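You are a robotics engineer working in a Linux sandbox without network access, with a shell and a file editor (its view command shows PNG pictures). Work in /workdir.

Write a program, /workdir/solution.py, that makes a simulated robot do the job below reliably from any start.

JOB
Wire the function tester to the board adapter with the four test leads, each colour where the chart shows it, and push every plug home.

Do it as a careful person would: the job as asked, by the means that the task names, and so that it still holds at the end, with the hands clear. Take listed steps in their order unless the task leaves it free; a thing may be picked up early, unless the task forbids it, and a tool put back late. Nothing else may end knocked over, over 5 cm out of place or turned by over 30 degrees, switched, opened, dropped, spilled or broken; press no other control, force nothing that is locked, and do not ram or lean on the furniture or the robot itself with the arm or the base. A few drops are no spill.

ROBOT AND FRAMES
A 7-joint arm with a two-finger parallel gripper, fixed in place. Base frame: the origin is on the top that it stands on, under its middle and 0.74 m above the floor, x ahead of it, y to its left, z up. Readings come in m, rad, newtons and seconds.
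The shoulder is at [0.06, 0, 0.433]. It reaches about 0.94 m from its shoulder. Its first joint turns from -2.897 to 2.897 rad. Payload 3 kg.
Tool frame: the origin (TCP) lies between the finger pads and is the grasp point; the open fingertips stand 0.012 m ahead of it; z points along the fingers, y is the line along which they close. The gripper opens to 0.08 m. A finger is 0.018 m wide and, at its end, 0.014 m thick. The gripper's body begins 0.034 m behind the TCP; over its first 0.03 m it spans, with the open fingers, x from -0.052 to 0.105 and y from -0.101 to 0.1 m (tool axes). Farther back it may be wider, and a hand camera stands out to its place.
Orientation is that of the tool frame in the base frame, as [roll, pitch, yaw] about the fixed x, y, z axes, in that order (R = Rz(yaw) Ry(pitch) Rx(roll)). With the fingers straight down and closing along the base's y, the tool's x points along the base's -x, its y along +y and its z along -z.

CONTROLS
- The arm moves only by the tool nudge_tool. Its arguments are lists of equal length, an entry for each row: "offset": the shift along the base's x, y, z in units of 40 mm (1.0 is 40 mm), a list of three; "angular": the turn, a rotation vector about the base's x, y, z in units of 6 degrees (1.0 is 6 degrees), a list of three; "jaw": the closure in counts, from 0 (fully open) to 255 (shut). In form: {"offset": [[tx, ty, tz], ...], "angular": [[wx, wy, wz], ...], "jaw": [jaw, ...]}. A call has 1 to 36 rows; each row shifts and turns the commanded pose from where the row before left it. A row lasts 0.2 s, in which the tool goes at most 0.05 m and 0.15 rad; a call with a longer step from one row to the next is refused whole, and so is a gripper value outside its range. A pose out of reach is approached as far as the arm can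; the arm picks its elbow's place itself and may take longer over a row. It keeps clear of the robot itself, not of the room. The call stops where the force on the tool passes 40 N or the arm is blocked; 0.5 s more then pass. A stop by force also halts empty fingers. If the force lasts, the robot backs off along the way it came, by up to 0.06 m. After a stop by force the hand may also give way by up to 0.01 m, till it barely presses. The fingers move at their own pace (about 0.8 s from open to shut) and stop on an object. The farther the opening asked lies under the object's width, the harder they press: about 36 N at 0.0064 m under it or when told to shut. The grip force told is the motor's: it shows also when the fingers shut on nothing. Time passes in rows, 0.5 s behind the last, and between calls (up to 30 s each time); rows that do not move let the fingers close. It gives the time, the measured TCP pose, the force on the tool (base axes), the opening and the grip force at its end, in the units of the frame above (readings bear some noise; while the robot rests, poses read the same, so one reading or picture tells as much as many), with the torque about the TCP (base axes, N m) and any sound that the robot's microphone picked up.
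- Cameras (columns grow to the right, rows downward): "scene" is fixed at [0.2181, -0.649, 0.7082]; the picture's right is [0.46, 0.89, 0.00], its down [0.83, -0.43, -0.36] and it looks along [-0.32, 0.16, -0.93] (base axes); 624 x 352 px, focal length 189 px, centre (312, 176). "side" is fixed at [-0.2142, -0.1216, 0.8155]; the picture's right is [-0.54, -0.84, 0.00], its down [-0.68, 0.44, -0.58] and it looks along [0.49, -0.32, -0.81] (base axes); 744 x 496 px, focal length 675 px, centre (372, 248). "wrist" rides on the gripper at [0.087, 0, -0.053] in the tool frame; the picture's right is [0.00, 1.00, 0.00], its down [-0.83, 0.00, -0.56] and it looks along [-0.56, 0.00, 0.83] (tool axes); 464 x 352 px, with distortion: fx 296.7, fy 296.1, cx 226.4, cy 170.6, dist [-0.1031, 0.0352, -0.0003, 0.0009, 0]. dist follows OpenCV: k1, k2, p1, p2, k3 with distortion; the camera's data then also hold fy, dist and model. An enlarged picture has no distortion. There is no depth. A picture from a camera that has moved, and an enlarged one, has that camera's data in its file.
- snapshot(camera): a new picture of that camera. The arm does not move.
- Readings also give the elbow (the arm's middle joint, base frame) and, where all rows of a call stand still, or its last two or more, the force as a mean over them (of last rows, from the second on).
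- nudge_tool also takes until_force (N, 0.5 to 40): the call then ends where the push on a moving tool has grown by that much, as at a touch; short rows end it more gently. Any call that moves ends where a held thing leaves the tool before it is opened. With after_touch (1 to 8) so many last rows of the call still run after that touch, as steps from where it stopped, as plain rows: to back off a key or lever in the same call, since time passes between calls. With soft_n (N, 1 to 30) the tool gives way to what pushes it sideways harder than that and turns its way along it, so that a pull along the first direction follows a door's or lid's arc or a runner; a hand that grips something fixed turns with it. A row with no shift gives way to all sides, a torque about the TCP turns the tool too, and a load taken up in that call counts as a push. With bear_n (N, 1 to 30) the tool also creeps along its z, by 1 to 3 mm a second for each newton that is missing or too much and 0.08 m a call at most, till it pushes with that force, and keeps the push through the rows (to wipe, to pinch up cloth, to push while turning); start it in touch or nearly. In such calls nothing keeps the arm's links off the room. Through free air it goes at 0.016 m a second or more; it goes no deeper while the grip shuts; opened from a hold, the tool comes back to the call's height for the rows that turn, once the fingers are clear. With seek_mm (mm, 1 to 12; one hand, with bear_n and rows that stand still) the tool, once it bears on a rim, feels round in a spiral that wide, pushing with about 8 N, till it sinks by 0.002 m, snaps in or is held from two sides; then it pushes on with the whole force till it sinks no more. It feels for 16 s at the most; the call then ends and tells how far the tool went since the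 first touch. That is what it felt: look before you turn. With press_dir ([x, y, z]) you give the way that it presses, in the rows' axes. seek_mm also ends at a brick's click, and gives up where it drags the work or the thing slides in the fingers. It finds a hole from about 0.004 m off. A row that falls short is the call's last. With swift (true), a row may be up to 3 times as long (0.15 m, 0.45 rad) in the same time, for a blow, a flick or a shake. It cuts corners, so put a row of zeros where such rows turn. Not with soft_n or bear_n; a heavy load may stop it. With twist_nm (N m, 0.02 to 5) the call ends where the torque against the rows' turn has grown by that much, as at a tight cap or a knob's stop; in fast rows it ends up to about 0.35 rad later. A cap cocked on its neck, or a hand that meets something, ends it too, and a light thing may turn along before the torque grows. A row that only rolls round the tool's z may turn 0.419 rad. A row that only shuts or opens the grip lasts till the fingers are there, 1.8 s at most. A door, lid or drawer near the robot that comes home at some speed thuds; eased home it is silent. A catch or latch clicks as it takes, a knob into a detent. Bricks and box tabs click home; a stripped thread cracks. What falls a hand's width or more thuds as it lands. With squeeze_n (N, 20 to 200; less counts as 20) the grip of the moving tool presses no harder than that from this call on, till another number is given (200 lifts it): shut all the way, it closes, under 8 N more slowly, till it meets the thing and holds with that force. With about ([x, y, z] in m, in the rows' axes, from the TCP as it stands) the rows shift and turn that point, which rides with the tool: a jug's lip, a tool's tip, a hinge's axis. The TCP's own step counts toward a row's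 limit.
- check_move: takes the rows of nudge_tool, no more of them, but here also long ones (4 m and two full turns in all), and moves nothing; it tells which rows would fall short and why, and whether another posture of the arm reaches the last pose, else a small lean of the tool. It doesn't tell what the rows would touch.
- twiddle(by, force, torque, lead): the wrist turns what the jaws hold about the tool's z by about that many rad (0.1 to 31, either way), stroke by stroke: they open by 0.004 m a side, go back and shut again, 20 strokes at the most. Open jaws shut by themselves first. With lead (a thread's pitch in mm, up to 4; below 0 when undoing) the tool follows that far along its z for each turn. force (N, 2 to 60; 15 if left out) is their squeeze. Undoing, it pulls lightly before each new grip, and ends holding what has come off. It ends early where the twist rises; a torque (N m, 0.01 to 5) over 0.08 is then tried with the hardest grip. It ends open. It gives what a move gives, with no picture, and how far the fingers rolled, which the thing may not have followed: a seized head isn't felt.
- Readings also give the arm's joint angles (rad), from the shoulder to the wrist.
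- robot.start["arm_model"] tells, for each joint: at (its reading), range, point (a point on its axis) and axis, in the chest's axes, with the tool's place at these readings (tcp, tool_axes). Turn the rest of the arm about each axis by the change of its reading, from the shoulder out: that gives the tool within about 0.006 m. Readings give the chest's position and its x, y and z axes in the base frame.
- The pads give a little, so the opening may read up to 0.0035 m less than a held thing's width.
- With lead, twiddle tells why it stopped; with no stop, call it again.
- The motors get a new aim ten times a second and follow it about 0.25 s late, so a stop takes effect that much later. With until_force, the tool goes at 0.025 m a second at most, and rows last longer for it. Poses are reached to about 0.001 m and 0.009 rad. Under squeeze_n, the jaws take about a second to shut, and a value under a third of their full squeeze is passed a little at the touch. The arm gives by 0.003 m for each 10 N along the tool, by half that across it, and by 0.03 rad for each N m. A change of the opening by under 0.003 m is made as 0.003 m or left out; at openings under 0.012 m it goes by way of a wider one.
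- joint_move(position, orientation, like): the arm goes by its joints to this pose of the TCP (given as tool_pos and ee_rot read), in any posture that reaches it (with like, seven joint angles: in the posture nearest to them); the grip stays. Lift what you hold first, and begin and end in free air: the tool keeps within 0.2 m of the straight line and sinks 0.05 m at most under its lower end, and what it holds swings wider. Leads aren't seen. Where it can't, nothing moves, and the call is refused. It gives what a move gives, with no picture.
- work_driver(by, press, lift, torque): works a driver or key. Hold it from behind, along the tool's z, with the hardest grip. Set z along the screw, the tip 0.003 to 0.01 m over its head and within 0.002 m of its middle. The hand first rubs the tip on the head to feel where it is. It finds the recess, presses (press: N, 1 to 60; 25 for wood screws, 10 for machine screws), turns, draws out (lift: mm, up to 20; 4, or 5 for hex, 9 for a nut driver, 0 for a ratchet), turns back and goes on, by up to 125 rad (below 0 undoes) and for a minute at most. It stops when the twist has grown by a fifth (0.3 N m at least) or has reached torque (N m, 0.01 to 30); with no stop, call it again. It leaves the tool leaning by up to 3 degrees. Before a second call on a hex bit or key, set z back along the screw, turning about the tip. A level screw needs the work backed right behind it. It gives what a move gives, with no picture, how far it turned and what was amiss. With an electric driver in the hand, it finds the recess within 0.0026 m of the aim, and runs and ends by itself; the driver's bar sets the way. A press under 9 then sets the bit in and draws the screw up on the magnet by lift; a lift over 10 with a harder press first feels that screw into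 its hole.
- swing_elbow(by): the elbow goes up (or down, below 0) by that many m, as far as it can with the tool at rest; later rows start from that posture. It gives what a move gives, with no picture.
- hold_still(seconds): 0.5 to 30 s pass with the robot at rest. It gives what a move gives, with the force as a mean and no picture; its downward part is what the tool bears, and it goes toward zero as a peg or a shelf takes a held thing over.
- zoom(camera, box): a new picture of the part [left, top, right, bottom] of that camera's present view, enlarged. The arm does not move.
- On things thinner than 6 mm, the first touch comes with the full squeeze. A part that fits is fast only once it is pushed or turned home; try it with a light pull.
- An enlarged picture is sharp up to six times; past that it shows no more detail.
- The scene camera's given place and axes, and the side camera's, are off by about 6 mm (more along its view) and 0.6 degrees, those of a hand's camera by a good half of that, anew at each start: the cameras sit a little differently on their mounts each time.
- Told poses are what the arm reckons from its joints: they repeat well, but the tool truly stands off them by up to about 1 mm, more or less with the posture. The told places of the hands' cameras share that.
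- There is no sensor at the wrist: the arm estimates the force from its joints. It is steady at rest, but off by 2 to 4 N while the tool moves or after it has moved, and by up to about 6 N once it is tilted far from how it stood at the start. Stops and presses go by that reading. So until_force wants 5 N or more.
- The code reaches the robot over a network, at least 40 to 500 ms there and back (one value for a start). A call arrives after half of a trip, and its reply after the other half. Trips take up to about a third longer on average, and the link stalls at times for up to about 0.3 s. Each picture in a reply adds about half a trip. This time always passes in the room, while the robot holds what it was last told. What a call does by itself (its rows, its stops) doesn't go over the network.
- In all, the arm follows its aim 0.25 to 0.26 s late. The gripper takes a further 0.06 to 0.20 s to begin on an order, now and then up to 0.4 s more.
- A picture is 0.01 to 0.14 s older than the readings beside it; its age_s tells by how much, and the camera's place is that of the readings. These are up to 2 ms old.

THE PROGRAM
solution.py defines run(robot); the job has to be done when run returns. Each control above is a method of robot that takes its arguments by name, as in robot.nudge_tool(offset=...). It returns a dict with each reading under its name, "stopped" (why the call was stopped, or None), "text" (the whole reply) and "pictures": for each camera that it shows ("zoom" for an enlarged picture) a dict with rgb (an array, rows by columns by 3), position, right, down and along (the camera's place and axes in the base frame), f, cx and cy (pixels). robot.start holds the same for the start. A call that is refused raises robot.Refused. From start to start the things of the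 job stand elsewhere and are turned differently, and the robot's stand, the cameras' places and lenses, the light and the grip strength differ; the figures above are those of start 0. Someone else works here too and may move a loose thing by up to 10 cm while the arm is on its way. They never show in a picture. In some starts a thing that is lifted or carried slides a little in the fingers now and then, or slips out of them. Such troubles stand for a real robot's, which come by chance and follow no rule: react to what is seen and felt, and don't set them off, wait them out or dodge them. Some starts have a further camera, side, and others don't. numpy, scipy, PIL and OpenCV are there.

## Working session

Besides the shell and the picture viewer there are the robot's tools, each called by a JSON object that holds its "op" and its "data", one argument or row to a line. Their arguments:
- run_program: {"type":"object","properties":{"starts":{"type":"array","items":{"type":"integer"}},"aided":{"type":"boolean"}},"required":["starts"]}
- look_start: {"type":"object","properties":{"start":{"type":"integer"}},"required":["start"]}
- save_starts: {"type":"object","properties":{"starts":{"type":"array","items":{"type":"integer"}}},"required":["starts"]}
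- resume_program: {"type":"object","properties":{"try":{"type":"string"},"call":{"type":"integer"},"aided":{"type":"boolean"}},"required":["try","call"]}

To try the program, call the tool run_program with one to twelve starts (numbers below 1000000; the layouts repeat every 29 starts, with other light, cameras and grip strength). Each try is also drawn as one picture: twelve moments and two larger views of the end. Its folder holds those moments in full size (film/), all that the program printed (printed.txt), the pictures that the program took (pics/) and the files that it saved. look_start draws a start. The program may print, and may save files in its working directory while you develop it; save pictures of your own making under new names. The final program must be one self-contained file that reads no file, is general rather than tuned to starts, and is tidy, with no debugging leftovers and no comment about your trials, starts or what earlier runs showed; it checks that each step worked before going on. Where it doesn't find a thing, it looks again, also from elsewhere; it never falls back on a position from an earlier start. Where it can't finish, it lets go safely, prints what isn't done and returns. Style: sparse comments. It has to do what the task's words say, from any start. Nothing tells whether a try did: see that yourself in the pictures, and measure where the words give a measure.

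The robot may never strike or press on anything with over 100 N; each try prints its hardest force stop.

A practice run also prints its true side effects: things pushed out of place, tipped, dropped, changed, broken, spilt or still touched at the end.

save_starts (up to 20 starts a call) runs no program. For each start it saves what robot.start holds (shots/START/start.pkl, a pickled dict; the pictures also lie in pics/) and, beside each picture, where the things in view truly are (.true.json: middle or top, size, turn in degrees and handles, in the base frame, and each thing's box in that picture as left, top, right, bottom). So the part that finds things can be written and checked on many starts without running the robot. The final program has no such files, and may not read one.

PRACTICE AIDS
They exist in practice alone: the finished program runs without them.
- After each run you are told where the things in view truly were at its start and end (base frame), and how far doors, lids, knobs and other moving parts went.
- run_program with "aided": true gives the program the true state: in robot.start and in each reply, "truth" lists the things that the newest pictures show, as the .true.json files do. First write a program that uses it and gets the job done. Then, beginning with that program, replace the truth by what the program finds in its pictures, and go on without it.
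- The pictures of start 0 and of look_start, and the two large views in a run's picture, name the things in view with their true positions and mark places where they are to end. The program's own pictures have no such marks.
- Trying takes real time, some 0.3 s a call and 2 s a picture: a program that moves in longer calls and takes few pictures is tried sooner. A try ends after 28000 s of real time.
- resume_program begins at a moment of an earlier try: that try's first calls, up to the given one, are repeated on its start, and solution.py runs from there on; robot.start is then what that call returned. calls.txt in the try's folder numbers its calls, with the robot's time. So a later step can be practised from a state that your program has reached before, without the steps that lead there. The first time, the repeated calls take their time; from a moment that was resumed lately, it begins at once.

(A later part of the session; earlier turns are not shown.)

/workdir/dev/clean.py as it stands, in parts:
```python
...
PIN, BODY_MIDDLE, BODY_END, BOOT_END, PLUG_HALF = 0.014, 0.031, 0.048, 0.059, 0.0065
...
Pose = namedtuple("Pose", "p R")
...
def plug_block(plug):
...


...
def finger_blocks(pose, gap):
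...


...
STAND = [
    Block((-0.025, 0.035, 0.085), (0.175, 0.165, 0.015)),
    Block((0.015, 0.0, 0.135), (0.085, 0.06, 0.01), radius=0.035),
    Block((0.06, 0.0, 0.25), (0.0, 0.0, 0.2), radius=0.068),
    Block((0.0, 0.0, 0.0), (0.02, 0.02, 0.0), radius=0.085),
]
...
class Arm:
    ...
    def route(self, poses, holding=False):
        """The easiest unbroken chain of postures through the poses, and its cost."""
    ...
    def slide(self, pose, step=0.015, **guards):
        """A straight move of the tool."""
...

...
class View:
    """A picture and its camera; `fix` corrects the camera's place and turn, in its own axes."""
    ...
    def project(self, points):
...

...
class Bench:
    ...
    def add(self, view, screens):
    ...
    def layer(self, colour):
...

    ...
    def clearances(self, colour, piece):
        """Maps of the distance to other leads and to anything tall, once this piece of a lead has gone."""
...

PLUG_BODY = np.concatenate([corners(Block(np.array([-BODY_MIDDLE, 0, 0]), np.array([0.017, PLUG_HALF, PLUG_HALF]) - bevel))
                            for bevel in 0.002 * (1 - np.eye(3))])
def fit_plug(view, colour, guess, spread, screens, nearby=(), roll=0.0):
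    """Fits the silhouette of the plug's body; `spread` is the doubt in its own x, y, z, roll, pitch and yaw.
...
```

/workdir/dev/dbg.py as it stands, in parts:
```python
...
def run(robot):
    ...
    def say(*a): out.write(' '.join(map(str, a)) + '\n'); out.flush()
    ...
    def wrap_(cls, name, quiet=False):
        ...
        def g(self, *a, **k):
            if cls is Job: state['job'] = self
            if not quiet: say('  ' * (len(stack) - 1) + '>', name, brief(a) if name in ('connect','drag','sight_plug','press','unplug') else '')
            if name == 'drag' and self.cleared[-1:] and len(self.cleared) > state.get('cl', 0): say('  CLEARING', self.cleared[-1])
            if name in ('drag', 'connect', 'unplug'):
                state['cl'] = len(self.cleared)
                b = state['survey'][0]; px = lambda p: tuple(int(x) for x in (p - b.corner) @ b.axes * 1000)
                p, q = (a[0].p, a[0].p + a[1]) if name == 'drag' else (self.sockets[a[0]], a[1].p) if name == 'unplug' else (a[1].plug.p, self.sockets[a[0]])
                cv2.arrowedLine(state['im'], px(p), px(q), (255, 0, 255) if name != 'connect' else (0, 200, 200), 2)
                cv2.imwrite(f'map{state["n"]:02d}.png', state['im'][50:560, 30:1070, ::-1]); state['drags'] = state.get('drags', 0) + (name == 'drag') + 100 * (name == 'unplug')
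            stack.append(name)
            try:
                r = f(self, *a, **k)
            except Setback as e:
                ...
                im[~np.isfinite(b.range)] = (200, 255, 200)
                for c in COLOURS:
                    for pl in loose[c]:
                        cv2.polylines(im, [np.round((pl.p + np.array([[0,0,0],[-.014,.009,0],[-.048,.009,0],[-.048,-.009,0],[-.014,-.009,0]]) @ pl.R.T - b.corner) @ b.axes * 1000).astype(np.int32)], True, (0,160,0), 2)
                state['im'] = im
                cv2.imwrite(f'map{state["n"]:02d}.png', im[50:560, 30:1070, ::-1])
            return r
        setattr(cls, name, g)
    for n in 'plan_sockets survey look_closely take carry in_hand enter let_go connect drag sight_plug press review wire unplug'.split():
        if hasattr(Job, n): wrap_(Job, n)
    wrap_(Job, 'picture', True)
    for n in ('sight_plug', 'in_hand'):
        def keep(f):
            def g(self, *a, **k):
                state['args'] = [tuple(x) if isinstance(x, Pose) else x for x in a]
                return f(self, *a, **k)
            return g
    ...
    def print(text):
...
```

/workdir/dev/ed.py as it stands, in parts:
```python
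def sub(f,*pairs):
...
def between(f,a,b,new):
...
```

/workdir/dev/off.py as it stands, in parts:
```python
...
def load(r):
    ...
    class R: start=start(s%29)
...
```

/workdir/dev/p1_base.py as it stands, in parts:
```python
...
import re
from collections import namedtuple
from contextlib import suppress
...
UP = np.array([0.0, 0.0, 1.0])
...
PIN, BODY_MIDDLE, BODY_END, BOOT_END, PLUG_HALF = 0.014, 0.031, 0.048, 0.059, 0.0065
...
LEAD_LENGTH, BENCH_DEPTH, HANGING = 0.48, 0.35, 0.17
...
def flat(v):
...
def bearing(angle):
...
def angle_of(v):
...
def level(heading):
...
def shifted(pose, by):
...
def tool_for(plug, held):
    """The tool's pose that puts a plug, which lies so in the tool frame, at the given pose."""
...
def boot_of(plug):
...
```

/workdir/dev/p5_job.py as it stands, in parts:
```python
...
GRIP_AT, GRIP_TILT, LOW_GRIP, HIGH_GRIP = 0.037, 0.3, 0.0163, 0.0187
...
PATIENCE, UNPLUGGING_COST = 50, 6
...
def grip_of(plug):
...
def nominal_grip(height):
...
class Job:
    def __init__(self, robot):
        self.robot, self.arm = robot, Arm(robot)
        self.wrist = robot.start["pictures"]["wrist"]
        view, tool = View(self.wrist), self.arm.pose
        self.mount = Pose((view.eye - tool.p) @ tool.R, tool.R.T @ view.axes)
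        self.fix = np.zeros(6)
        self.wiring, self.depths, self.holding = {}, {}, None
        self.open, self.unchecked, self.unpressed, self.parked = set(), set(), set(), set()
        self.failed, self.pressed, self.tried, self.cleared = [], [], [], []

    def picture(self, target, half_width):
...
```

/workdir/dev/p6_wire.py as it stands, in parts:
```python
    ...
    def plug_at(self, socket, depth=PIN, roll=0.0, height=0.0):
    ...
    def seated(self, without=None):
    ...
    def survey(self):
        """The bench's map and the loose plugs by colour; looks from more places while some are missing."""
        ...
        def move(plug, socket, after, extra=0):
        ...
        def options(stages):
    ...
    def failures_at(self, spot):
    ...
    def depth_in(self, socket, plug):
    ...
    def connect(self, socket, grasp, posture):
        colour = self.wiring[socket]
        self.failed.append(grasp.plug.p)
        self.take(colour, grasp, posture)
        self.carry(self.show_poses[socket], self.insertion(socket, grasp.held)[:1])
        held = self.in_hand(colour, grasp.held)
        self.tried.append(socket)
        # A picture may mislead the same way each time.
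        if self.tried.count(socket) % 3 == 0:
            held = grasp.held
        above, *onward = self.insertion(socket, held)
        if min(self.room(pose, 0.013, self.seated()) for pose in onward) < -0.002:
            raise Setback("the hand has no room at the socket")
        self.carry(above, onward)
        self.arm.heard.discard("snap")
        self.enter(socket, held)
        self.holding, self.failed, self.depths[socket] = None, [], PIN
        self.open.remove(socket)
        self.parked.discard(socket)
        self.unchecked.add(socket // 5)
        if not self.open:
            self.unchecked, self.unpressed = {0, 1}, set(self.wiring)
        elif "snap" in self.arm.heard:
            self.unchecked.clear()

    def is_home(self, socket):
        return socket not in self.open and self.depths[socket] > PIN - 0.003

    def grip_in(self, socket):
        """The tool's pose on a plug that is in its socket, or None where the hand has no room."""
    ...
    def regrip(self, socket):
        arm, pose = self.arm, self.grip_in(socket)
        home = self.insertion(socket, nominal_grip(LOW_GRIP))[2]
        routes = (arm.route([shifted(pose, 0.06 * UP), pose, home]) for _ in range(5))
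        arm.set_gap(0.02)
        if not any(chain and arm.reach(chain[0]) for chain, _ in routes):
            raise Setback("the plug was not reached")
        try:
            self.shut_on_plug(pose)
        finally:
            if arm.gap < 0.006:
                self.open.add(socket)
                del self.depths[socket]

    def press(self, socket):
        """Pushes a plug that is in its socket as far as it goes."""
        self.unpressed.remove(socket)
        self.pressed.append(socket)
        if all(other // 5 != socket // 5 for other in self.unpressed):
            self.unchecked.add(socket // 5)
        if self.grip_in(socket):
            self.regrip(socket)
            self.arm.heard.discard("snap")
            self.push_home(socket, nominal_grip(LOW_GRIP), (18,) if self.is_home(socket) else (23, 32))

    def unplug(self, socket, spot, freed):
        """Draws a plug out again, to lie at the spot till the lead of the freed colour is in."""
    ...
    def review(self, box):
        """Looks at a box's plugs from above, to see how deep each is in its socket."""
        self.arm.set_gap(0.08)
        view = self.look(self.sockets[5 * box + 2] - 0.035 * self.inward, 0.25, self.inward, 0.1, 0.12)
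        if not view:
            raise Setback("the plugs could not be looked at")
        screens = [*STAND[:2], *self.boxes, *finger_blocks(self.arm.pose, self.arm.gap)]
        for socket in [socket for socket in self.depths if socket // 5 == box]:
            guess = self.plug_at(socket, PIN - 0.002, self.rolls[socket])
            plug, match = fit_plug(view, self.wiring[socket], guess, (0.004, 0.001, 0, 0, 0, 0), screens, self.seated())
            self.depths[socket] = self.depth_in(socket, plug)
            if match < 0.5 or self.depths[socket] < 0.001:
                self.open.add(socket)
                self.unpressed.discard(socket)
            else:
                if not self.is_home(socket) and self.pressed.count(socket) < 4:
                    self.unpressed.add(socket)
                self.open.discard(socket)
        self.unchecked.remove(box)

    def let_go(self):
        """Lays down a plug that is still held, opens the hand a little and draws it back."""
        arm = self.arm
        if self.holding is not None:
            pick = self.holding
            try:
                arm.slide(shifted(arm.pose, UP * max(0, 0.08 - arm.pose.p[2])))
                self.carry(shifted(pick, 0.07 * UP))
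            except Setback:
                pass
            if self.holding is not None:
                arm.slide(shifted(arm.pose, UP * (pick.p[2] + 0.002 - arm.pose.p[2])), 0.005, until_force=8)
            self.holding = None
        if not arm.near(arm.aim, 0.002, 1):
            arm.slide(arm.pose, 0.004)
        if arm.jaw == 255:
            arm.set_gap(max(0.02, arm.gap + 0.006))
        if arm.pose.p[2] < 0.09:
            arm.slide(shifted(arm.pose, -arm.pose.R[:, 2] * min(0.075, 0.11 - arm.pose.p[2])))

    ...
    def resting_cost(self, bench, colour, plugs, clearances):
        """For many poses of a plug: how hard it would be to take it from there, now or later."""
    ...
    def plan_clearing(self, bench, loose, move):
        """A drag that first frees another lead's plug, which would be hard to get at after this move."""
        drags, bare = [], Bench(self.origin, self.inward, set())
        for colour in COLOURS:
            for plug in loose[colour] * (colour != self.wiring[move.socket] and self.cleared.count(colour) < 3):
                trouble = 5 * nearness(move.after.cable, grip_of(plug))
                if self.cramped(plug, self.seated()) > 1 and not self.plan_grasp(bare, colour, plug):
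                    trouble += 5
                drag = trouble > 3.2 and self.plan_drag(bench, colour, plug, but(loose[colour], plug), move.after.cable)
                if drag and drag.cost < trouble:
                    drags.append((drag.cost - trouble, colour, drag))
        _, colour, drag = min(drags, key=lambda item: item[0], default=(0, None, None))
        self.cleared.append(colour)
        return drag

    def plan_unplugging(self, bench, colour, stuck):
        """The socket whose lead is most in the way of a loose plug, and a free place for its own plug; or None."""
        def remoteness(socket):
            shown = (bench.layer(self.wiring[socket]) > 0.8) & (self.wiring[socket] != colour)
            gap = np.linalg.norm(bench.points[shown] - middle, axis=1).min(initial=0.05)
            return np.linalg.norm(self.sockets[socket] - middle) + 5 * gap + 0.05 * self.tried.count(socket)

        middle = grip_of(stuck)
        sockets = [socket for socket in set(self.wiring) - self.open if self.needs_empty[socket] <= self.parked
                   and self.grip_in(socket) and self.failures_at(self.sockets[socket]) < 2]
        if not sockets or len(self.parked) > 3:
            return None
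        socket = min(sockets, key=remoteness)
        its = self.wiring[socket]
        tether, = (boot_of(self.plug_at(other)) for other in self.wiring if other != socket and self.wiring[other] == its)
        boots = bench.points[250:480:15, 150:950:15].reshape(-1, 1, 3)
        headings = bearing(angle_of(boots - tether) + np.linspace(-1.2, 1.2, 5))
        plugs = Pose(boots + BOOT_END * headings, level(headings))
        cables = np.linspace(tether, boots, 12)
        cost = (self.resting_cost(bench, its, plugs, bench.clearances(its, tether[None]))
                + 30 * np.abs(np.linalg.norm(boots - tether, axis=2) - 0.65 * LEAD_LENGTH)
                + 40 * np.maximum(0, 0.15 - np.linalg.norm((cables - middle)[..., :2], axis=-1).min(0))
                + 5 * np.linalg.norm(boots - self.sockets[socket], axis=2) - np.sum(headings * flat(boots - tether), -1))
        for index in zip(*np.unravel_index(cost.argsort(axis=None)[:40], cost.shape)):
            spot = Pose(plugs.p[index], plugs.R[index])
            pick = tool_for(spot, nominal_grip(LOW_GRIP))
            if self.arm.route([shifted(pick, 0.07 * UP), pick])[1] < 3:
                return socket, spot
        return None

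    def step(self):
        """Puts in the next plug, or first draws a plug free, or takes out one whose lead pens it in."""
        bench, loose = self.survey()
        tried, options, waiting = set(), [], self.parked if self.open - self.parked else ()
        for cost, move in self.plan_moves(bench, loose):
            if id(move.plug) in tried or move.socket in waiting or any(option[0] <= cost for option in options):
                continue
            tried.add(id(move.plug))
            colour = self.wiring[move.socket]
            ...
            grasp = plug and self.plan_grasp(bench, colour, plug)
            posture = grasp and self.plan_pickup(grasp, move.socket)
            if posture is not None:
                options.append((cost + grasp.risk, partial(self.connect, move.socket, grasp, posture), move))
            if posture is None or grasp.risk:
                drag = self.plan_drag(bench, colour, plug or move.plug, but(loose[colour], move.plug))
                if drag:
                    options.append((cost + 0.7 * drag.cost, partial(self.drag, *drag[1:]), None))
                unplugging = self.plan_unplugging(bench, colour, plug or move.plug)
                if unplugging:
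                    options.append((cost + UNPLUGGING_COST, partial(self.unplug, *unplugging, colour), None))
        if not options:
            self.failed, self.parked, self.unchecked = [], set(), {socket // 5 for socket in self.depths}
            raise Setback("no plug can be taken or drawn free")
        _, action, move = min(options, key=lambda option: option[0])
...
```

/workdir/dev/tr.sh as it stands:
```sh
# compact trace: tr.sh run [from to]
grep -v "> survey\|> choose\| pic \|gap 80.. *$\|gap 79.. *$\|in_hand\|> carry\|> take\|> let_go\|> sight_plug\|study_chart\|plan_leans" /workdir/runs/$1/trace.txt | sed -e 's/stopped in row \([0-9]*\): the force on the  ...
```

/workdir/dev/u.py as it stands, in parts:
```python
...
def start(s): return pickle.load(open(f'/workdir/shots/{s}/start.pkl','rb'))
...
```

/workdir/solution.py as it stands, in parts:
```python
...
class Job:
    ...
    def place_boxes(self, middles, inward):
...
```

```bash
cd /workdir/runs/024_start83; ls pics | sort -n | tail -8; ls film; python -c "
from PIL import Image
import glob,os
f=sorted(glob.glob('pics/*_zoom.png'),key=lambda s:int(os.path.basename(s).split('_')[0]))[-2:]
print(f)
ims=[Image.open(x) for x in f]
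print([i.size for i in ims])
W=sum(i.size[0] for i in ims);H=max(i.size[1] for i in ims)
o=Image.new('RGB',(W,H));x=0
for i in ims:o.paste(i,(x,0));x+=i.size[0]
o.save('/workdir/v/a.png')"
```

```text
1144_zoom.json
1144_zoom.png
1158_zoom.json
1158_zoom.png
1173_zoom.json
1173_zoom.png
1214_zoom.json
1214_zoom.png
00_0s.png
01_49s.png
02_98s.png
03_158s.png
04_249s.png
05_387s.png
06_625s.png
07_777s.png
08_960s.png
09_1186s.png
10_1461s.png
11_1795s.png
['pics/1173_zoom.png', 'pics/1214_zoom.png']
[(464, 354), (464, 354)]
```

```bash
cd /workdir/runs/024_start83; python -c "
from PIL import Image
ims=[Image.open(x).resize((928,708),Image.LANCZOS) for x in ['pics/1173_zoom.png','pics/1214_zoom.png']]
o=Image.new('RGB',(1856,708));x=0
for i in ims:o.paste(i,(x,0));x+=i.size[0]
o.save('/workdir/v/a.png')"
```

```text
(no output)
```

View /workdir/v/a.png

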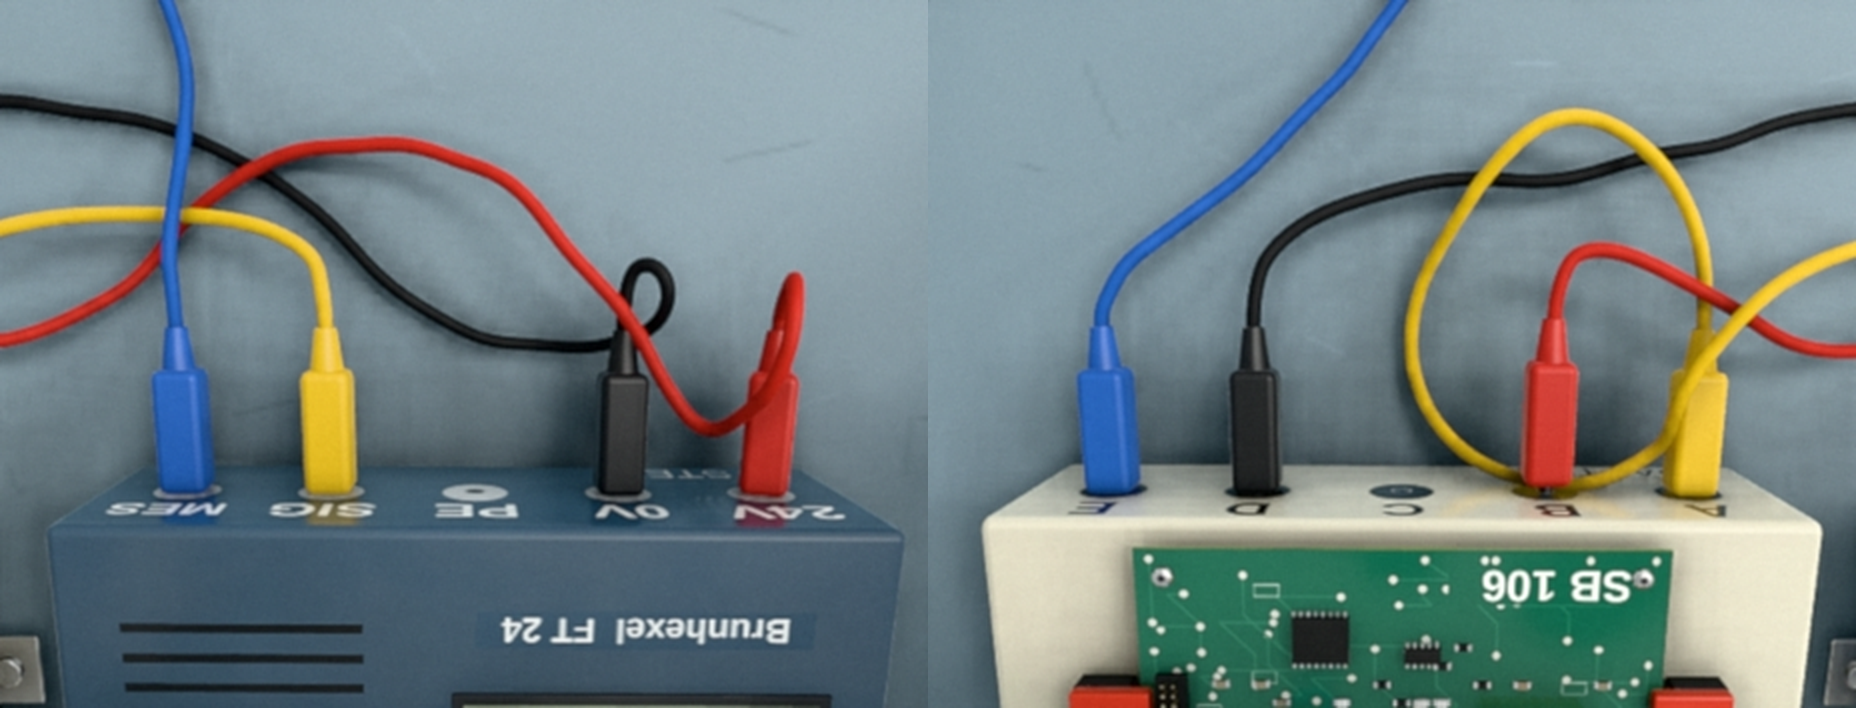

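```bash
cd /workdir/dev; cat > t31.py <<'E'
import glob,re,collections,numpy as np
D=collections.defaultdict(list); low=[]
for r in sorted(glob.glob('../runs/02[0-9]_start*')):
    try: L=[l for l in open(r+'/trace.txt') if 'depths' in l]
    except: continue
    for i,l in enumerate(L):
        d=eval(re.search(r'\{.*?\}',l).group(0))
        for s,v in d.items():
            D[s].append(v)
            if v<12.3: low.append((r[8:],i-len(L),s,v))
for s in sorted(D): v=np.array(D[s]); print(s,len(v),np.percentile(v,[0,2,10,50,90,98,100]).round(1))
print(low)
E
python t31.py
```

```text
0 146 [ 5.7  7.1 13.  13.9 14.5 14.8 14.9]
1 130 [ 6.6  8.8 12.6 14.2 14.8 15.  15.3]
3 147 [12.7 12.9 13.2 13.7 14.1 14.6 41.9]
4 133 [-2.4 12.9 13.2 13.7 14.2 24.1 41.6]
5 142 [10.  13.1 13.4 13.8 14.4 14.7 15.1]
6 142 [10.  10.9 12.9 13.6 14.1 14.4 14.7]
8 142 [ 7.7 13.7 14.1 14.6 15.2 15.3 15.5]
9 146 [ 6.4  7.9 13.  13.7 14.2 14.4 14.7]
[('020_start10', -6, 6, 10.0), ('020_start22', -27, 9, 6.4), ('020_start22', -25, 1, 11.8), ('020_start24', -4, 4, 12.2), ('020_start28', -6, 1, 9.2), ('020_start28', -3, 9, 8.0), ('021_start27', -11, 4, -2.4), ('021_start27', -8, 0, 7.2), ('022_start59', -12, 1, 7.6), ('022_start59', -10, 8, 8.3), ('022_start59', -4, 1, 8.2), ('022_start61', -2, 9, 7.0), ('022_start64', -6, 9, 6.7), ('022_start67', -6, 8, 7.7), ('023_start69', -3, 5, 10.0), ('024_start80', -6, 0, 6.3), ('024_start80', -4, 0, 12.2), ('024_start83', -16, 1, 6.6), ('024_start83', -9, 6, 10.2), ('024_start83', -8, 6, 11.0), ('024_start83', -7, 6, 11.4), ('024_start83', -6, 0, 12.1), ('024_start83', -5, 6, 10.6), ('024_start83', -4, 0, 5.7), ('024_start83', -3, 0, 6.2), ('024_start83', -1, 6, 11.2)]
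```

```bash
cd /workdir/dev; grep -n "depths" ../runs/02*/trace.txt | grep -E ": (1[6-9]|[2-9][0-9])\.[0-9]" | cut -c1-200; for r in 020_start10 023_start69; do sh tr.sh $r | grep -A22 -E "depths.*: 10\.0" | grep -v "^ #.*gap 20" | cut -c1-150; done
```

```text
../runs/021_start27/trace.txt:402:  depths {4: 41.4, 3: 13.8} {0, 1, 4}
../runs/021_start27/trace.txt:480:  depths {4: 41.6, 3: 13.3, 0: 7.2} {1, 4}
../runs/021_start27/trace.txt:493:  depths {4: 41.1, 3: 13.4, 0: 13.0} {1, 4}
../runs/023_start90/trace.txt:214:  depths {4: 13.5, 1: 13.8, 0: 13.8, 3: 41.9} {5, 3, 9}
 depths {6: 10.0} {3, 4, 5, 8, 9}
> press (6)
 #188 t258 [ 481.7 -416.7 203.8] F [1.3 0.6 0.8] gap 19.9 
 #191 t261 [ 432.8 -409.3 70.9] F [-0.9 -0.7 -1.3] gap 19.9 
 #192 t263 {'uf': 8} [ 433. -409. 45.8] F [-1.8 -0.3 -1.5] gap 19.9 
 #193 t264 [ 433.2 -408.9 45.8] F [-0.5 -0.9 -1.3] gap 12.1 
 #194 t269 {'uf': 22.0} [ 436.6 -405.9 46.3] F [-2.1 -1.3 -1.5] gap 12.1 STOP19 ['heard: snap']
> review 
 depths {6: 14.1} {3, 4, 5, 8, 9}
 MAP 5 
> look_closely 
 < look_closely P[233.6, -320.0]
> look_closely 
 < look_closely P[33.2, -223.1]
> connect (8,(P[33.2, -223.1],0,P[-32.5, 0.0, 20.3],0.024,0,0,0),[-2.248, 0.393, 0.387, 2.818, -0.83, 0.35, -2.69])
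 #217 t303 [ 96.3 -272.6 156.5] F [-0.3 0.8 0.7] gap 24.6 
 < sight_plug (P[32.4, -226.2],0.946)
 #222 t309 [ 36.4 -262.1 41.6] F [-2.3 1. -0.1] gap 24.6 
 #223 t311 {'uf': 8} [ 36.5 -261.8 15.9] F [-2.6 0.6 -0.3] gap 24.6 
 #224 t312 [ 36.5 -261.8 15.9] F [-2.7 0.5 -0.2] gap 12.1 
 #225 t313 [ 36.8 -261.5 23.6] F [-2.1 -0.5 -1.7] gap 12.1 
 depths {6: 13.9, 9: 13.6, 8: 14.7, 5: 10.0} set()
> press (0)
 #531 t857 [ 482.6 -415.5 204.2] F [-0.7 1.3 1.8] gap 19.7 
 #534 t861 [ 224. -192.7 70.1] F [-0.6 -0.9 0.5] gap 19.7 
 #535 t863 {'uf': 8} [ 218.6 -188.3 46. ] F [-1.4 -1.4 0.5] gap 19.7 
 #536 t864 [ 218.8 -188.1 45.9] F [-0.9 -1.5 -0.3] gap 12.0 
 #537 t866 {'uf': 16.3} [ 218.9 -188.1 46.1] F [-0.2 -2.1 -0.3] gap 12.0 STOP7 
> press (1)
 #545 t876 [ 245.4 -213.8 45.7] F [ 0.4 -2.4 1. ] gap 12.0 
 #546 t879 {'uf': 16.5} [ 245.3 -213.7 45.9] F [ 0.8 -1.5 -0.4] gap 12.0 STOP8 
> press (3)
 #554 t888 [ 301.8 -270.6 46.2] F [-1.4 -2.1 2. ] gap 12.0 
 #555 t891 {'uf': 15.5} [ 301.7 -270.5 46.3] F [ 0.4 -2.4 2.4] gap 12.0 STOP9 
```

```bash
cd /workdir/dev; cat off.py; cat ed.py; cat build.sh; python - <<'E'
import pickle
d=pickle.load(open('../runs/024_start83/log.pkl','rb'))
print([(i,e['stack'][-1]) for i,e in enumerate(d['log']) if e['stack'][-1]=='review'])
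E
```

```text
import sys,pickle,time,json;sys.path.insert(0,'/workdir/dev')
from u import mont,start
for f in('p1_base','p2_arm','p3_view','p4_leads'): exec(open(f'/workdir/dev/{f}.py').read())
exec(open('/workdir/dev/p5_job.py').read()+open('/workdir/dev/p6_wire.py').read())
np.set_printoptions(precision=3,suppress=True,linewidth=200)
def load(r):
    d=pickle.load(open(f'/workdir/runs/{r}/log.pkl','rb'));s=int(r.split('start')[1])
    class R: start=start(s%29)
    j=Job(R);j.fix=d['fix'];j.place_boxes([d['sockets'][2],d['sockets'][7]],d['inward'])
    j.sockets,j.entries,j.wiring=d['sockets'],d['entries'],d['wiring'];j.open=set(j.wiring)
    return j,d
def sub(f,*pairs):
    s=open('/workdir/dev/'+f).read()
    for a,b in zip(pairs[::2],pairs[1::2]):
        assert s.count(a)==1,(f,s.count(a),a)
        s=s.replace(a,b)
    open('/workdir/dev/'+f,'w').write(s)
def between(f,a,b,new):
    s=open('/workdir/dev/'+f).read()
    i=s.index(a);j=s.index(b,i) if b else len(s)
    open('/workdir/dev/'+f,'w').write(s[:i]+new+s[j:])
cd /workdir/dev
cat p1_base.py p2_arm.py p3_view.py p4_leads.py p5_job.py p6_wire.py > clean.py
if [ "$1" = clean ]; then cp clean.py ../solution.py; else cat clean.py dbg.py > ../solution.py; fi
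python -c "import ast;ast.parse(open('/workdir/solution.py').read())"
[(45, 'review'), (46, 'review'), (79, 'review'), (80, 'review'), (91, 'review'), (92, 'review'), (138, 'review'), (139, 'review'), (140, 'review'), (141, 'review'), (160, 'review'), (161, 'review'), (162, 'review'), (163, 'review'), (164, 'review'), (165, 'review')]
```

```bash
cd /workdir/dev; cat > t32.py <<'E'
exec(open('/workdir/dev/h.py').read())
j,d=load('024_start83'); j.rolls={s:0 for s in j.wiring}
ims=[]
for i in (160,162,163,164):
    e=d['log'][i]; v=View(e['picture'],e['fix']); j.open=set(e['open'])
    screens=[*STAND[:2],*j.boxes,*finger_blocks(Pose(*e['tool']),.08)]
    g=j.plug_at(0,PIN-.002)
    p,m=fit_plug(v,'red',g,(.004,.001,0,0,0,0),screens,j.seated())
    print(i,j.depth_in(0,p),m)
    im=v.rgb.copy()
    im=cv2.resize(im,None,fx=4,fy=4,interpolation=cv2.INTER_CUBIC)
    h=cv2.convexHull(np.round((v.project(p.p+PLUG_BODY@p.R.T)+.5)*4).astype(np.int32));cv2.polylines(im,[h],True,(0,255,0),1)
    c=(v.project(plug_block(g).centre)*4).astype(int); ims.append(im[max(0,c[1]-330):c[1]+200,max(0,c[0]-200):c[0]+200])
H=min(i.shape[0] for i in ims)
cv2.imwrite('/workdir/v/a.png',np.concatenate([i[:H] for i in ims],1)[...,::-1])
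E
python t32.py
```

```text
160 0.011680004982009577 0.96802176736547
162 0.00594028902945397 0.8726147921710232
163 0.006177950629376784 0.8920405174642071
164 0.01349103620302805 0.8866879925819063
```

View /workdir/v/a.png

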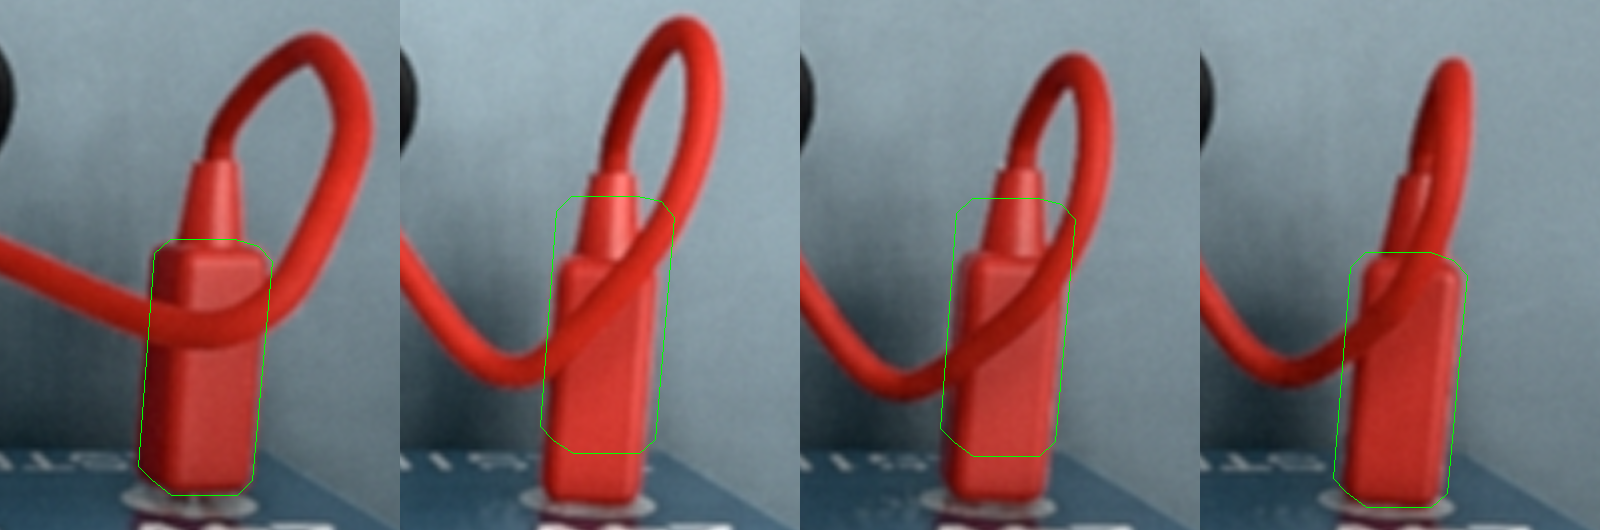

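```bash
cd /workdir/dev; mkdir -p bak24; cp p?_*.py dbg.py bak24/; python - <<'E'
from ed import *
sub('p1_base.py','from collections import namedtuple','from collections import Counter, namedtuple')
sub('p5_job.py',"""        self.failed, self.pressed, self.tried, self.cleared = [], [], [], []
""","""        self.failed, self.tried, self.presses, self.cleared = [], Counter(), Counter(), Counter()
""")
sub('p6_wire.py',
"""        self.tried.append(socket)
""","""        self.tried[socket] += 1
""",
"self.tried.count(socket) % 3","self.tried[socket] % 3",
"0.05 * self.tried.count(socket)","0.05 * self.tried[socket]",
"self.holding, self.failed, self.depths[socket] = None, [], PIN","self.holding, self.failed, self.depths[socket], self.presses[socket] = None, [], PIN, 0",
"PIN - 0.003\n","PIN - 0.002\n",
"""        self.pressed.append(socket)
        if all(other // 5 != socket // 5 for other in self.unpressed):
            self.unchecked.add(socket // 5)
        if self.grip_in(socket):
""","""        self.presses[socket] = 0 if self.is_home(socket) else self.presses[socket] + 1
        if all(other // 5 != socket // 5 for other in self.unpressed):
            self.unchecked.add(socket // 5)
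        if self.presses[socket] > 3 and self.can_unplug(socket):
            self.unjam(socket)
        elif self.grip_in(socket):
""",
"self.pressed.count(socket) < 4","self.presses[socket] < 6",
"self.cleared.count(colour) < 3","self.cleared[colour] < 3",
"        self.cleared.append(colour)\n","        self.cleared[colour] += 1\n",
)
between('p6_wire.py','    def plan_unplugging(','    def step(','''    def can_unplug(self, socket):
        return (self.needs_empty[socket] <= self.parked and self.grip_in(socket) is not None
                and self.failures_at(self.sockets[socket]) < 2)

    def parking_place(self, bench, socket, avoid):
        """A free place for a socket's plug that takes its cable away from a point, or None."""
        colour = self.wiring[socket]
        other, = (end for end, its in self.wiring.items() if its == colour and end != socket)
        tether = boot_of(self.plug_at(other))
        boots = bench.points[250:480:15, 150:950:15].reshape(-1, 1, 3)
        headings = bearing(angle_of(boots - tether) + np.linspace(-1.2, 1.2, 5))
        plugs = Pose(boots + BOOT_END * headings, level(headings))
        cables = np.linspace(tether, boots, 12)
        cost = (self.resting_cost(bench, colour, plugs, bench.clearances(colour, tether[None]))
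                + 30 * np.abs(np.linalg.norm(boots - tether, axis=2) - 0.65 * LEAD_LENGTH)
                + 40 * np.maximum(0, 0.15 - np.linalg.norm((cables - avoid)[..., :2], axis=-1).min(0))
                + 5 * np.linalg.norm(boots - self.sockets[socket], axis=2)
                - np.sum(headings * flat(boots - tether), -1))
        for index in zip(*np.unravel_index(cost.argsort(axis=None)[:40], cost.shape)):
            spot = Pose(plugs.p[index], plugs.R[index])
            pick = tool_for(spot, nominal_grip(LOW_GRIP))
            if self.arm.route([shifted(pick, 0.07 * UP), pick])[1] < 3:
                return spot
        return None

    def plan_unplugging(self, bench, colour, point):
        """The step that takes out the plug whose lead is most in the way of this colour at a point, or None."""
        def remoteness(socket):
            shown = (bench.layer(self.wiring[socket]) > 0.8) & (self.wiring[socket] != colour)
            gap = np.linalg.norm(bench.points[shown] - point, axis=1).min(initial=0.05)
            return np.linalg.norm(self.sockets[socket] - point) + 5 * gap + 0.05 * self.tried[socket]

        sockets = list(filter(self.can_unplug, set(self.wiring) - self.open))
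        if not sockets or len(self.parked) > 3:
            return None
        socket = min(sockets, key=remoteness)
        spot = self.parking_place(bench, socket, point)
        return spot and partial(self.unplug, socket, spot, colour)

    def unjam(self, socket):
        """Takes out a plug that will not go home, then the nearest lead, as it may have been pinched behind it."""
        colour, point = self.wiring[socket], self.sockets[socket]
        spot = self.parking_place(self.survey()[0], socket, point)
        if spot:
            self.unplug(socket, spot, colour)
            self.let_go()
            unplugging = self.plan_unplugging(self.survey()[0], colour, point)
            if unplugging:
                unplugging()

''')
sub('p6_wire.py',"""                unplugging = self.plan_unplugging(bench, colour, plug or move.plug)
                if unplugging:
                    options.append((cost + UNPLUGGING_COST, partial(self.unplug, *unplugging, colour), None))
""","""                unplugging = self.plan_unplugging(bench, colour, grip_of(plug or move.plug))
                if unplugging:
                    options.append((cost + UNPLUGGING_COST, unplugging, None))
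""",
"""        self.open.add(socket)
        self.parked = (self.parked""","""        self.open.add(socket)
        self.unpressed.discard(socket)
        self.parked = (self.parked""",
"""        if arm.pose.p[2] < 0.09:
            arm.slide(shifted(arm.pose, -arm.pose.R[:, 2] * min(0.075, 0.11 - arm.pose.p[2])))""",
"""        if arm.pose.p[2] < 0.09:
            arm.slide(shifted(arm.pose, -0.085 * arm.pose.R[:, 2]))""")
sub('dbg.py',"""            if name == 'drag' and self.cleared[-1:] and len(self.cleared) > state.get('cl', 0): say('  CLEARING', self.cleared[-1])
""","""            if name == 'drag' and self.cleared.total() > state.get('cl', 0): say('  CLEARING', 'x')
""","state['cl'] = len(self.cleared)","state['cl'] = self.cleared.total()",
"press review wire unplug'","press review wire unplug unjam'")
E
python -c "import sys;print(sys.version)"; grep -n "pressed\b" p*.py | grep -v unpressed; ls /workdir/shots | head -50; cat u.py
```

```text
3.13.15 (main, Aug  5 2026, 12:25:43) [GCC 15.3.0]
0
1
10
11
12
13
14
15
16
17
18
19
2
20
21
22
23
24
25
26
27
28
3
4
5
6
7
8
9
import pickle, json, glob, numpy as np, cv2
def start(s): return pickle.load(open(f'/workdir/shots/{s}/start.pkl','rb'))
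def loadpic(path):
    p=json.load(open(path.replace('.png','.json')))
    for k in('position','right','down','along'): p[k]=np.array(p[k])
    p['rgb']=cv2.imread(path)[...,::-1].copy()
    return p
def proj(p,X):
    d=np.asarray(X,float)-p['position']
    x,y,z=d@p['right'],d@p['down'],d@p['along']
    z=np.where(z>1e-3,z,np.nan);x=x/z;y=y/z
    if p.get('dist') is not None:
        k1,k2,p1,p2,k3=p['dist'];r=x*x+y*y;s=1+k1*r+k2*r*r+k3*r**3
        x,y=x*s+2*p1*x*y+p2*(r+2*x*x),y*s+p1*(r+2*y*y)+2*p2*x*y
    return np.stack([p['f']*x+p['cx'],p.get('fy',p['f'])*y+p['cy']],-1)
def rect(p,o,a,b,w,h,res):
    i,j=np.meshgrid(np.arange(w),np.arange(h))
    X=np.array(o)+res*(i[...,None]*np.array(a)+j[...,None]*np.array(b))
    uv=np.nan_to_num(proj(p,X),nan=-99).astype(np.float32)
    return cv2.remap(p['rgb'],uv[...,0]-.5,uv[...,1]-.5,cv2.INTER_CUBIC)
def mont(L,c,name,rgb=True):
    L=list(L)
    H=max(x.shape[0] for x in L);W=max(x.shape[1] for x in L)
    L=[np.pad(x if x.ndim==3 else np.dstack([x]*3),((0,H-x.shape[0]),(0,W-x.shape[1]),(0,0))) for x in L]
    while len(L)%c: L.append(np.zeros_like(L[0]))
    m=np.vstack([np.hstack(L[i:i+c]) for i in range(0,len(L),c)])
    cv2.imwrite(name,m[...,::-1] if rgb else m)
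```

{"op": "save_starts", "data": {
  "starts": [83]
}}

```text
shots/83: start.pkl, pics/000_scene.true.json, pics/000_wrist.true.json, pics/000_side.true.json
```

```bash
cd /workdir/dev; python - <<'E'
from ed import *
sub('p6_wire.py',"colour, point = self.wiring[socket], self.sockets[socket]\n","colour, point = self.wiring[socket], self.sockets[socket] * [1, 1, 0]\n")
E
tail -3 ../runs/024_start83/calls.txt; ls
```

```text
1143 1793.3 s joint_move
1144 1794.4 s hold_still
1145 1794.6 s zoom
a.txt
b.txt
bak
bak24
build.sh
clean.py
dbg.py
e1.py
e2.py
e3.py
e4.py
e5.py
e6.py
e7.py
e8.py
ed.py
ev.sh
exp_head.py
frames.py
h.py
kin.py
lay.py
maps.py
moves.pkl
off.py
old_p4.py
old_p6.py
p1_base.py
p2_arm.py
p3_view.py
p4_leads.py
p5_job.py
p6_wire.py
pcb.py
show1.py
sock.py
t1.py
t10.py
t11.py
t12.py
t13.py
t14.py
t15.py
t16.py
t17.py
t18.py
t19.py
t2.py
t20.py
t21.py
t22.py
t23.py
t24.py
t25.py
t26.py
t27.py
t28.py
t29.py
t3.py
t30.py
t31.py
t32.py
t4.py
t5.py
t6.py
t7.py
t8.py
t9.py
tr.sh
u.py
```

```bash
cd /workdir/dev; cat > resume.sh <<'E'
# resume.sh START : dev build that starts with all plugs taken to be in their sockets
cd /workdir/dev; sh build.sh
python - "$1" <<'P'
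import sys,pickle,numpy as np
s=pickle.load(open(f'/workdir/shots/{sys.argv[1]}/start.pkl','rb'))
m={k:np.array(v).tolist() if not isinstance(v,str) else v for k,v in s['arm_model'].items()}
open('/workdir/solution.py','a').write(f'''

_dev = run
def run(robot):
    st = dict(robot.hold_still(seconds=0.5))
    st['arm_model'] = {m!r}
    st['chest position'] = {np.array(s['chest position']).tolist()!r}
    st['pictures'] = {{n: robot.snapshot(camera=n)['pictures'][n] for n in ('scene', 'wrist')}}
    class R:
        Refused = robot.Refused; start = st
        def __getattr__(self, n): return getattr(robot, n)
    ps = Job.plan_sockets
    def plan_sockets(self):
        ps(self); self.depths = {{s: PIN for s in self.wiring}}; self.open = set(); self.unchecked = {{0, 1}}
    Job.plan_sockets = plan_sockets
    _dev(R())
''')
P
E
sh resume.sh 83; tail -20 ../solution.py | cut -c1-200
```

```text
    finally:
        j = state.get('job')
        pickle.dump(dict(log=LOG, **{k: getattr(j, k, None) for k in ('fix', 'origin', 'inward', 'sockets', 'entries', 'wiring')}), open('log.pkl', 'wb'))
        real_print('END open', j and j.open, 'time', j and j.arm.reply['time'], 'calls', Spy.count, 'setbacks', len(said), 'drags', state.get('drags'))


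_dev = run
def run(robot):
    st = dict(robot.hold_still(seconds=0.5))
    st['arm_model'] = {'at': [-1.2432, -0.19862, -0.00192, 2.69444, -0.00105, 0.6463, -1.24459], 'range': [[-2.86234, 2.86234], [-1.72788, 1.72788], [-2.86234, 2.86234], [0.10472, 3.03687], [-2.86234,
    st['chest position'] = [0.0, 0.0, 0.4329]
    st['pictures'] = {n: robot.snapshot(camera=n)['pictures'][n] for n in ('scene', 'wrist')}
    class R:
        Refused = robot.Refused; start = st
        def __getattr__(self, n): return getattr(robot, n)
    ps = Job.plan_sockets
    def plan_sockets(self):
        ps(self); self.depths = {s: PIN for s in self.wiring}; self.open = set(); self.unchecked = {0, 1}
    Job.plan_sockets = plan_sockets
    _dev(R())
```

{"op": "resume_program", "data": {
  "try": "024_start83",
  "call": 1144
}}

```text
start 83: the program ran to its end; ended at 2195 s after 355 calls; force stops 1, the hardest at 48 N; side effects: none; picture: runs/026_start83/film.png
truly, at the start (base frame, m): red test lead middle [0.132, -0.484, 0.003]; red test plug middle [0.22, -0.367, 0.007], turned -59.0 degrees; red test plug middle [0.284, -0.457, 0.007], turned -60.0 degrees; black test lead middle [0.129, -0.369, 0.005]; black test plug middle [0.173, -0.243, 0.007], turned -26.0 degrees; black test plug middle [0.271, -0.292, 0.007], turned -29.0 degrees; yellow test lead middle [0.339, -0.654, 0.003]; yellow test plug middle [0.463, -0.57, 0.007], turned -77.0 degrees; yellow test plug middle [0.487, -0.677, 0.007], turned -77.0 degrees; blue test lead middle [0.181, -0.384, 0.003]; blue test plug middle [0.236, -0.244, 0.007], turned -43.0 degrees; blue test plug middle [0.317, -0.319, 0.007], turned -43.0 degrees
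truly, at the end (base frame, m): red test lead middle [0.285, -0.304, 0.033]; red test plug middle [0.222, -0.181, 0.036], turned 134.0 degrees; red test plug middle [0.44, -0.402, 0.037], turned -91.0 degrees; black test lead middle [0.318, -0.359, 0.015]; black test plug middle [0.251, -0.209, 0.036], turned -17.0 degrees; black test plug middle [0.498, -0.456, 0.036], turned -45.0 degrees; yellow test lead middle [0.38, -0.393, 0.029]; yellow test plug middle [0.307, -0.266, 0.036], turned -44.0 degrees; yellow test plug middle [0.413, -0.372, 0.036], turned -45.0 degrees; blue test lead middle [0.333, -0.458, 0.012]; blue test plug middle [0.335, -0.294, 0.036], turned -45.0 degrees; blue test plug middle [0.526, -0.485, 0.036], turned -45.0 degrees
Traceback (most recent call last):
  File "solution.py", line 1548, in g
    r = f(self, *a, **k)
  File "solution.py", line 1474, in wire
    self.find_boxes()
    ~~~~~~~~~~~~~~~^^
  File "solution.py", line 841, in find_boxes
    raise GiveUp("the tester and the adapter were not found")
<run_path>.GiveUp: the tester and the adapter were not found

Stopping: the tester and the adapter were not found.
Not done: no lead is plugged in.
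END open set() time 2194.9 calls 352 setbacks 2 drags None
```

```bash
cd /workdir/dev; cat > resume.sh <<'E'
# resume.sh START RUN: dev build that starts with all plugs taken to be in their sockets
cd /workdir/dev; sh build.sh
python - "$1" "$2" <<'P'
import sys,pickle,numpy as np
s=pickle.load(open(f'/workdir/shots/{sys.argv[1]}/start.pkl','rb'))
d=pickle.load(open(f'/workdir/runs/{sys.argv[2]}/log.pkl','rb'))
m={k:np.array(v).tolist() if not isinstance(v,str) else v for k,v in s['arm_model'].items()}
open('/workdir/solution.py','a').write(f'''

_dev = run
def run(robot):
    st = dict(robot.hold_still(seconds=0.5))
    st['arm_model'] = {m!r}
    st['chest position'] = {np.array(s['chest position']).tolist()!r}
    st['pictures'] = {{n: robot.snapshot(camera=n)['pictures'][n] for n in ('scene', 'wrist')}}
    class R:
        Refused = robot.Refused; start = st
        def __getattr__(self, n): return getattr(robot, n)
    ps = Job.plan_sockets
    def find_boxes(j):
        j.fix = np.array({d['fix'].tolist()}); j.sockets = np.array({d['sockets'].tolist()}); j.entries = np.array({d['entries'].tolist()})
        j.place_boxes([j.sockets[2], j.sockets[7]], np.array({d['inward'].tolist()})); j.wiring = {d['wiring']!r}; j.open = set(j.wiring)
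    def plan_sockets(self):
        ps(self); self.depths = {{s: PIN for s in self.wiring}}; self.open = set(); self.unchecked = {{0, 1}}
    Job.plan_sockets = plan_sockets; Job.find_boxes = find_boxes; Job.study_chart = lambda j: 0
    _dev(R())
''')
P
E
sh resume.sh 83 024_start83
```

```text
(no output)
```

{"op": "resume_program", "data": {
  "try": "024_start83",
  "call": 1144
}}

```text
start 83: the program ran to its end; ended at 3357 s after 992 calls; force stops 0; side effects: none; picture: runs/027_start83/film.png
truly, at the start (base frame, m): red test lead middle [0.132, -0.484, 0.003]; red test plug middle [0.22, -0.367, 0.007], turned -59.0 degrees; red test plug middle [0.284, -0.457, 0.007], turned -60.0 degrees; black test lead middle [0.129, -0.369, 0.005]; black test plug middle [0.173, -0.243, 0.007], turned -26.0 degrees; black test plug middle [0.271, -0.292, 0.007], turned -29.0 degrees; yellow test lead middle [0.339, -0.654, 0.003]; yellow test plug middle [0.463, -0.57, 0.007], turned -77.0 degrees; yellow test plug middle [0.487, -0.677, 0.007], turned -77.0 degrees; blue test lead middle [0.181, -0.384, 0.003]; blue test plug middle [0.236, -0.244, 0.007], turned -43.0 degrees; blue test plug middle [0.317, -0.319, 0.007], turned -43.0 degrees
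truly, at the end (base frame, m): red test lead middle [0.286, -0.325, 0.026]; red test plug middle [0.441, -0.4, 0.036], turned 19.0 degrees; red test plug middle [0.223, -0.181, 0.036], turned 136.0 degrees; black test lead middle [0.334, -0.439, 0.038]; black test plug middle [0.272, -0.41, 0.008], turned 28.0 degrees; black test plug middle [0.498, -0.457, 0.036], turned -46.0 degrees; yellow test lead middle [0.298, -0.459, 0.024]; yellow test plug middle [0.326, -0.632, 0.01], turned 8.0 degrees; yellow test plug middle [0.413, -0.372, 0.036], turned 135.0 degrees; blue test lead middle [0.344, -0.41, 0.032]; blue test plug middle [0.336, -0.294, 0.036], turned -51.0 degrees; blue test plug middle [0.526, -0.485, 0.036], turned -45.0 degrees
Trying again: the plug does not lie where it was seen.
Trying again: the cable was not caught.
Trying again: no plug can be taken or drawn free.
Trying again: the plug has slid too far in the fingers.
Trying again: the cable was not drawn all the way.
Traceback (most recent call last):
  File "solution.py", line 1548, in g
    r = f(self, *a, **k)
  File "solution.py", line 1480, in wire
    raise GiveUp("no more headway was made")
<run_path>.GiveUp: no more headway was made

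Stopping: no more headway was made.
Not done: black in 0V, yellow in SIG.
END open {1, 3} time 3357.3 calls 989 setbacks 16 drags 705
```

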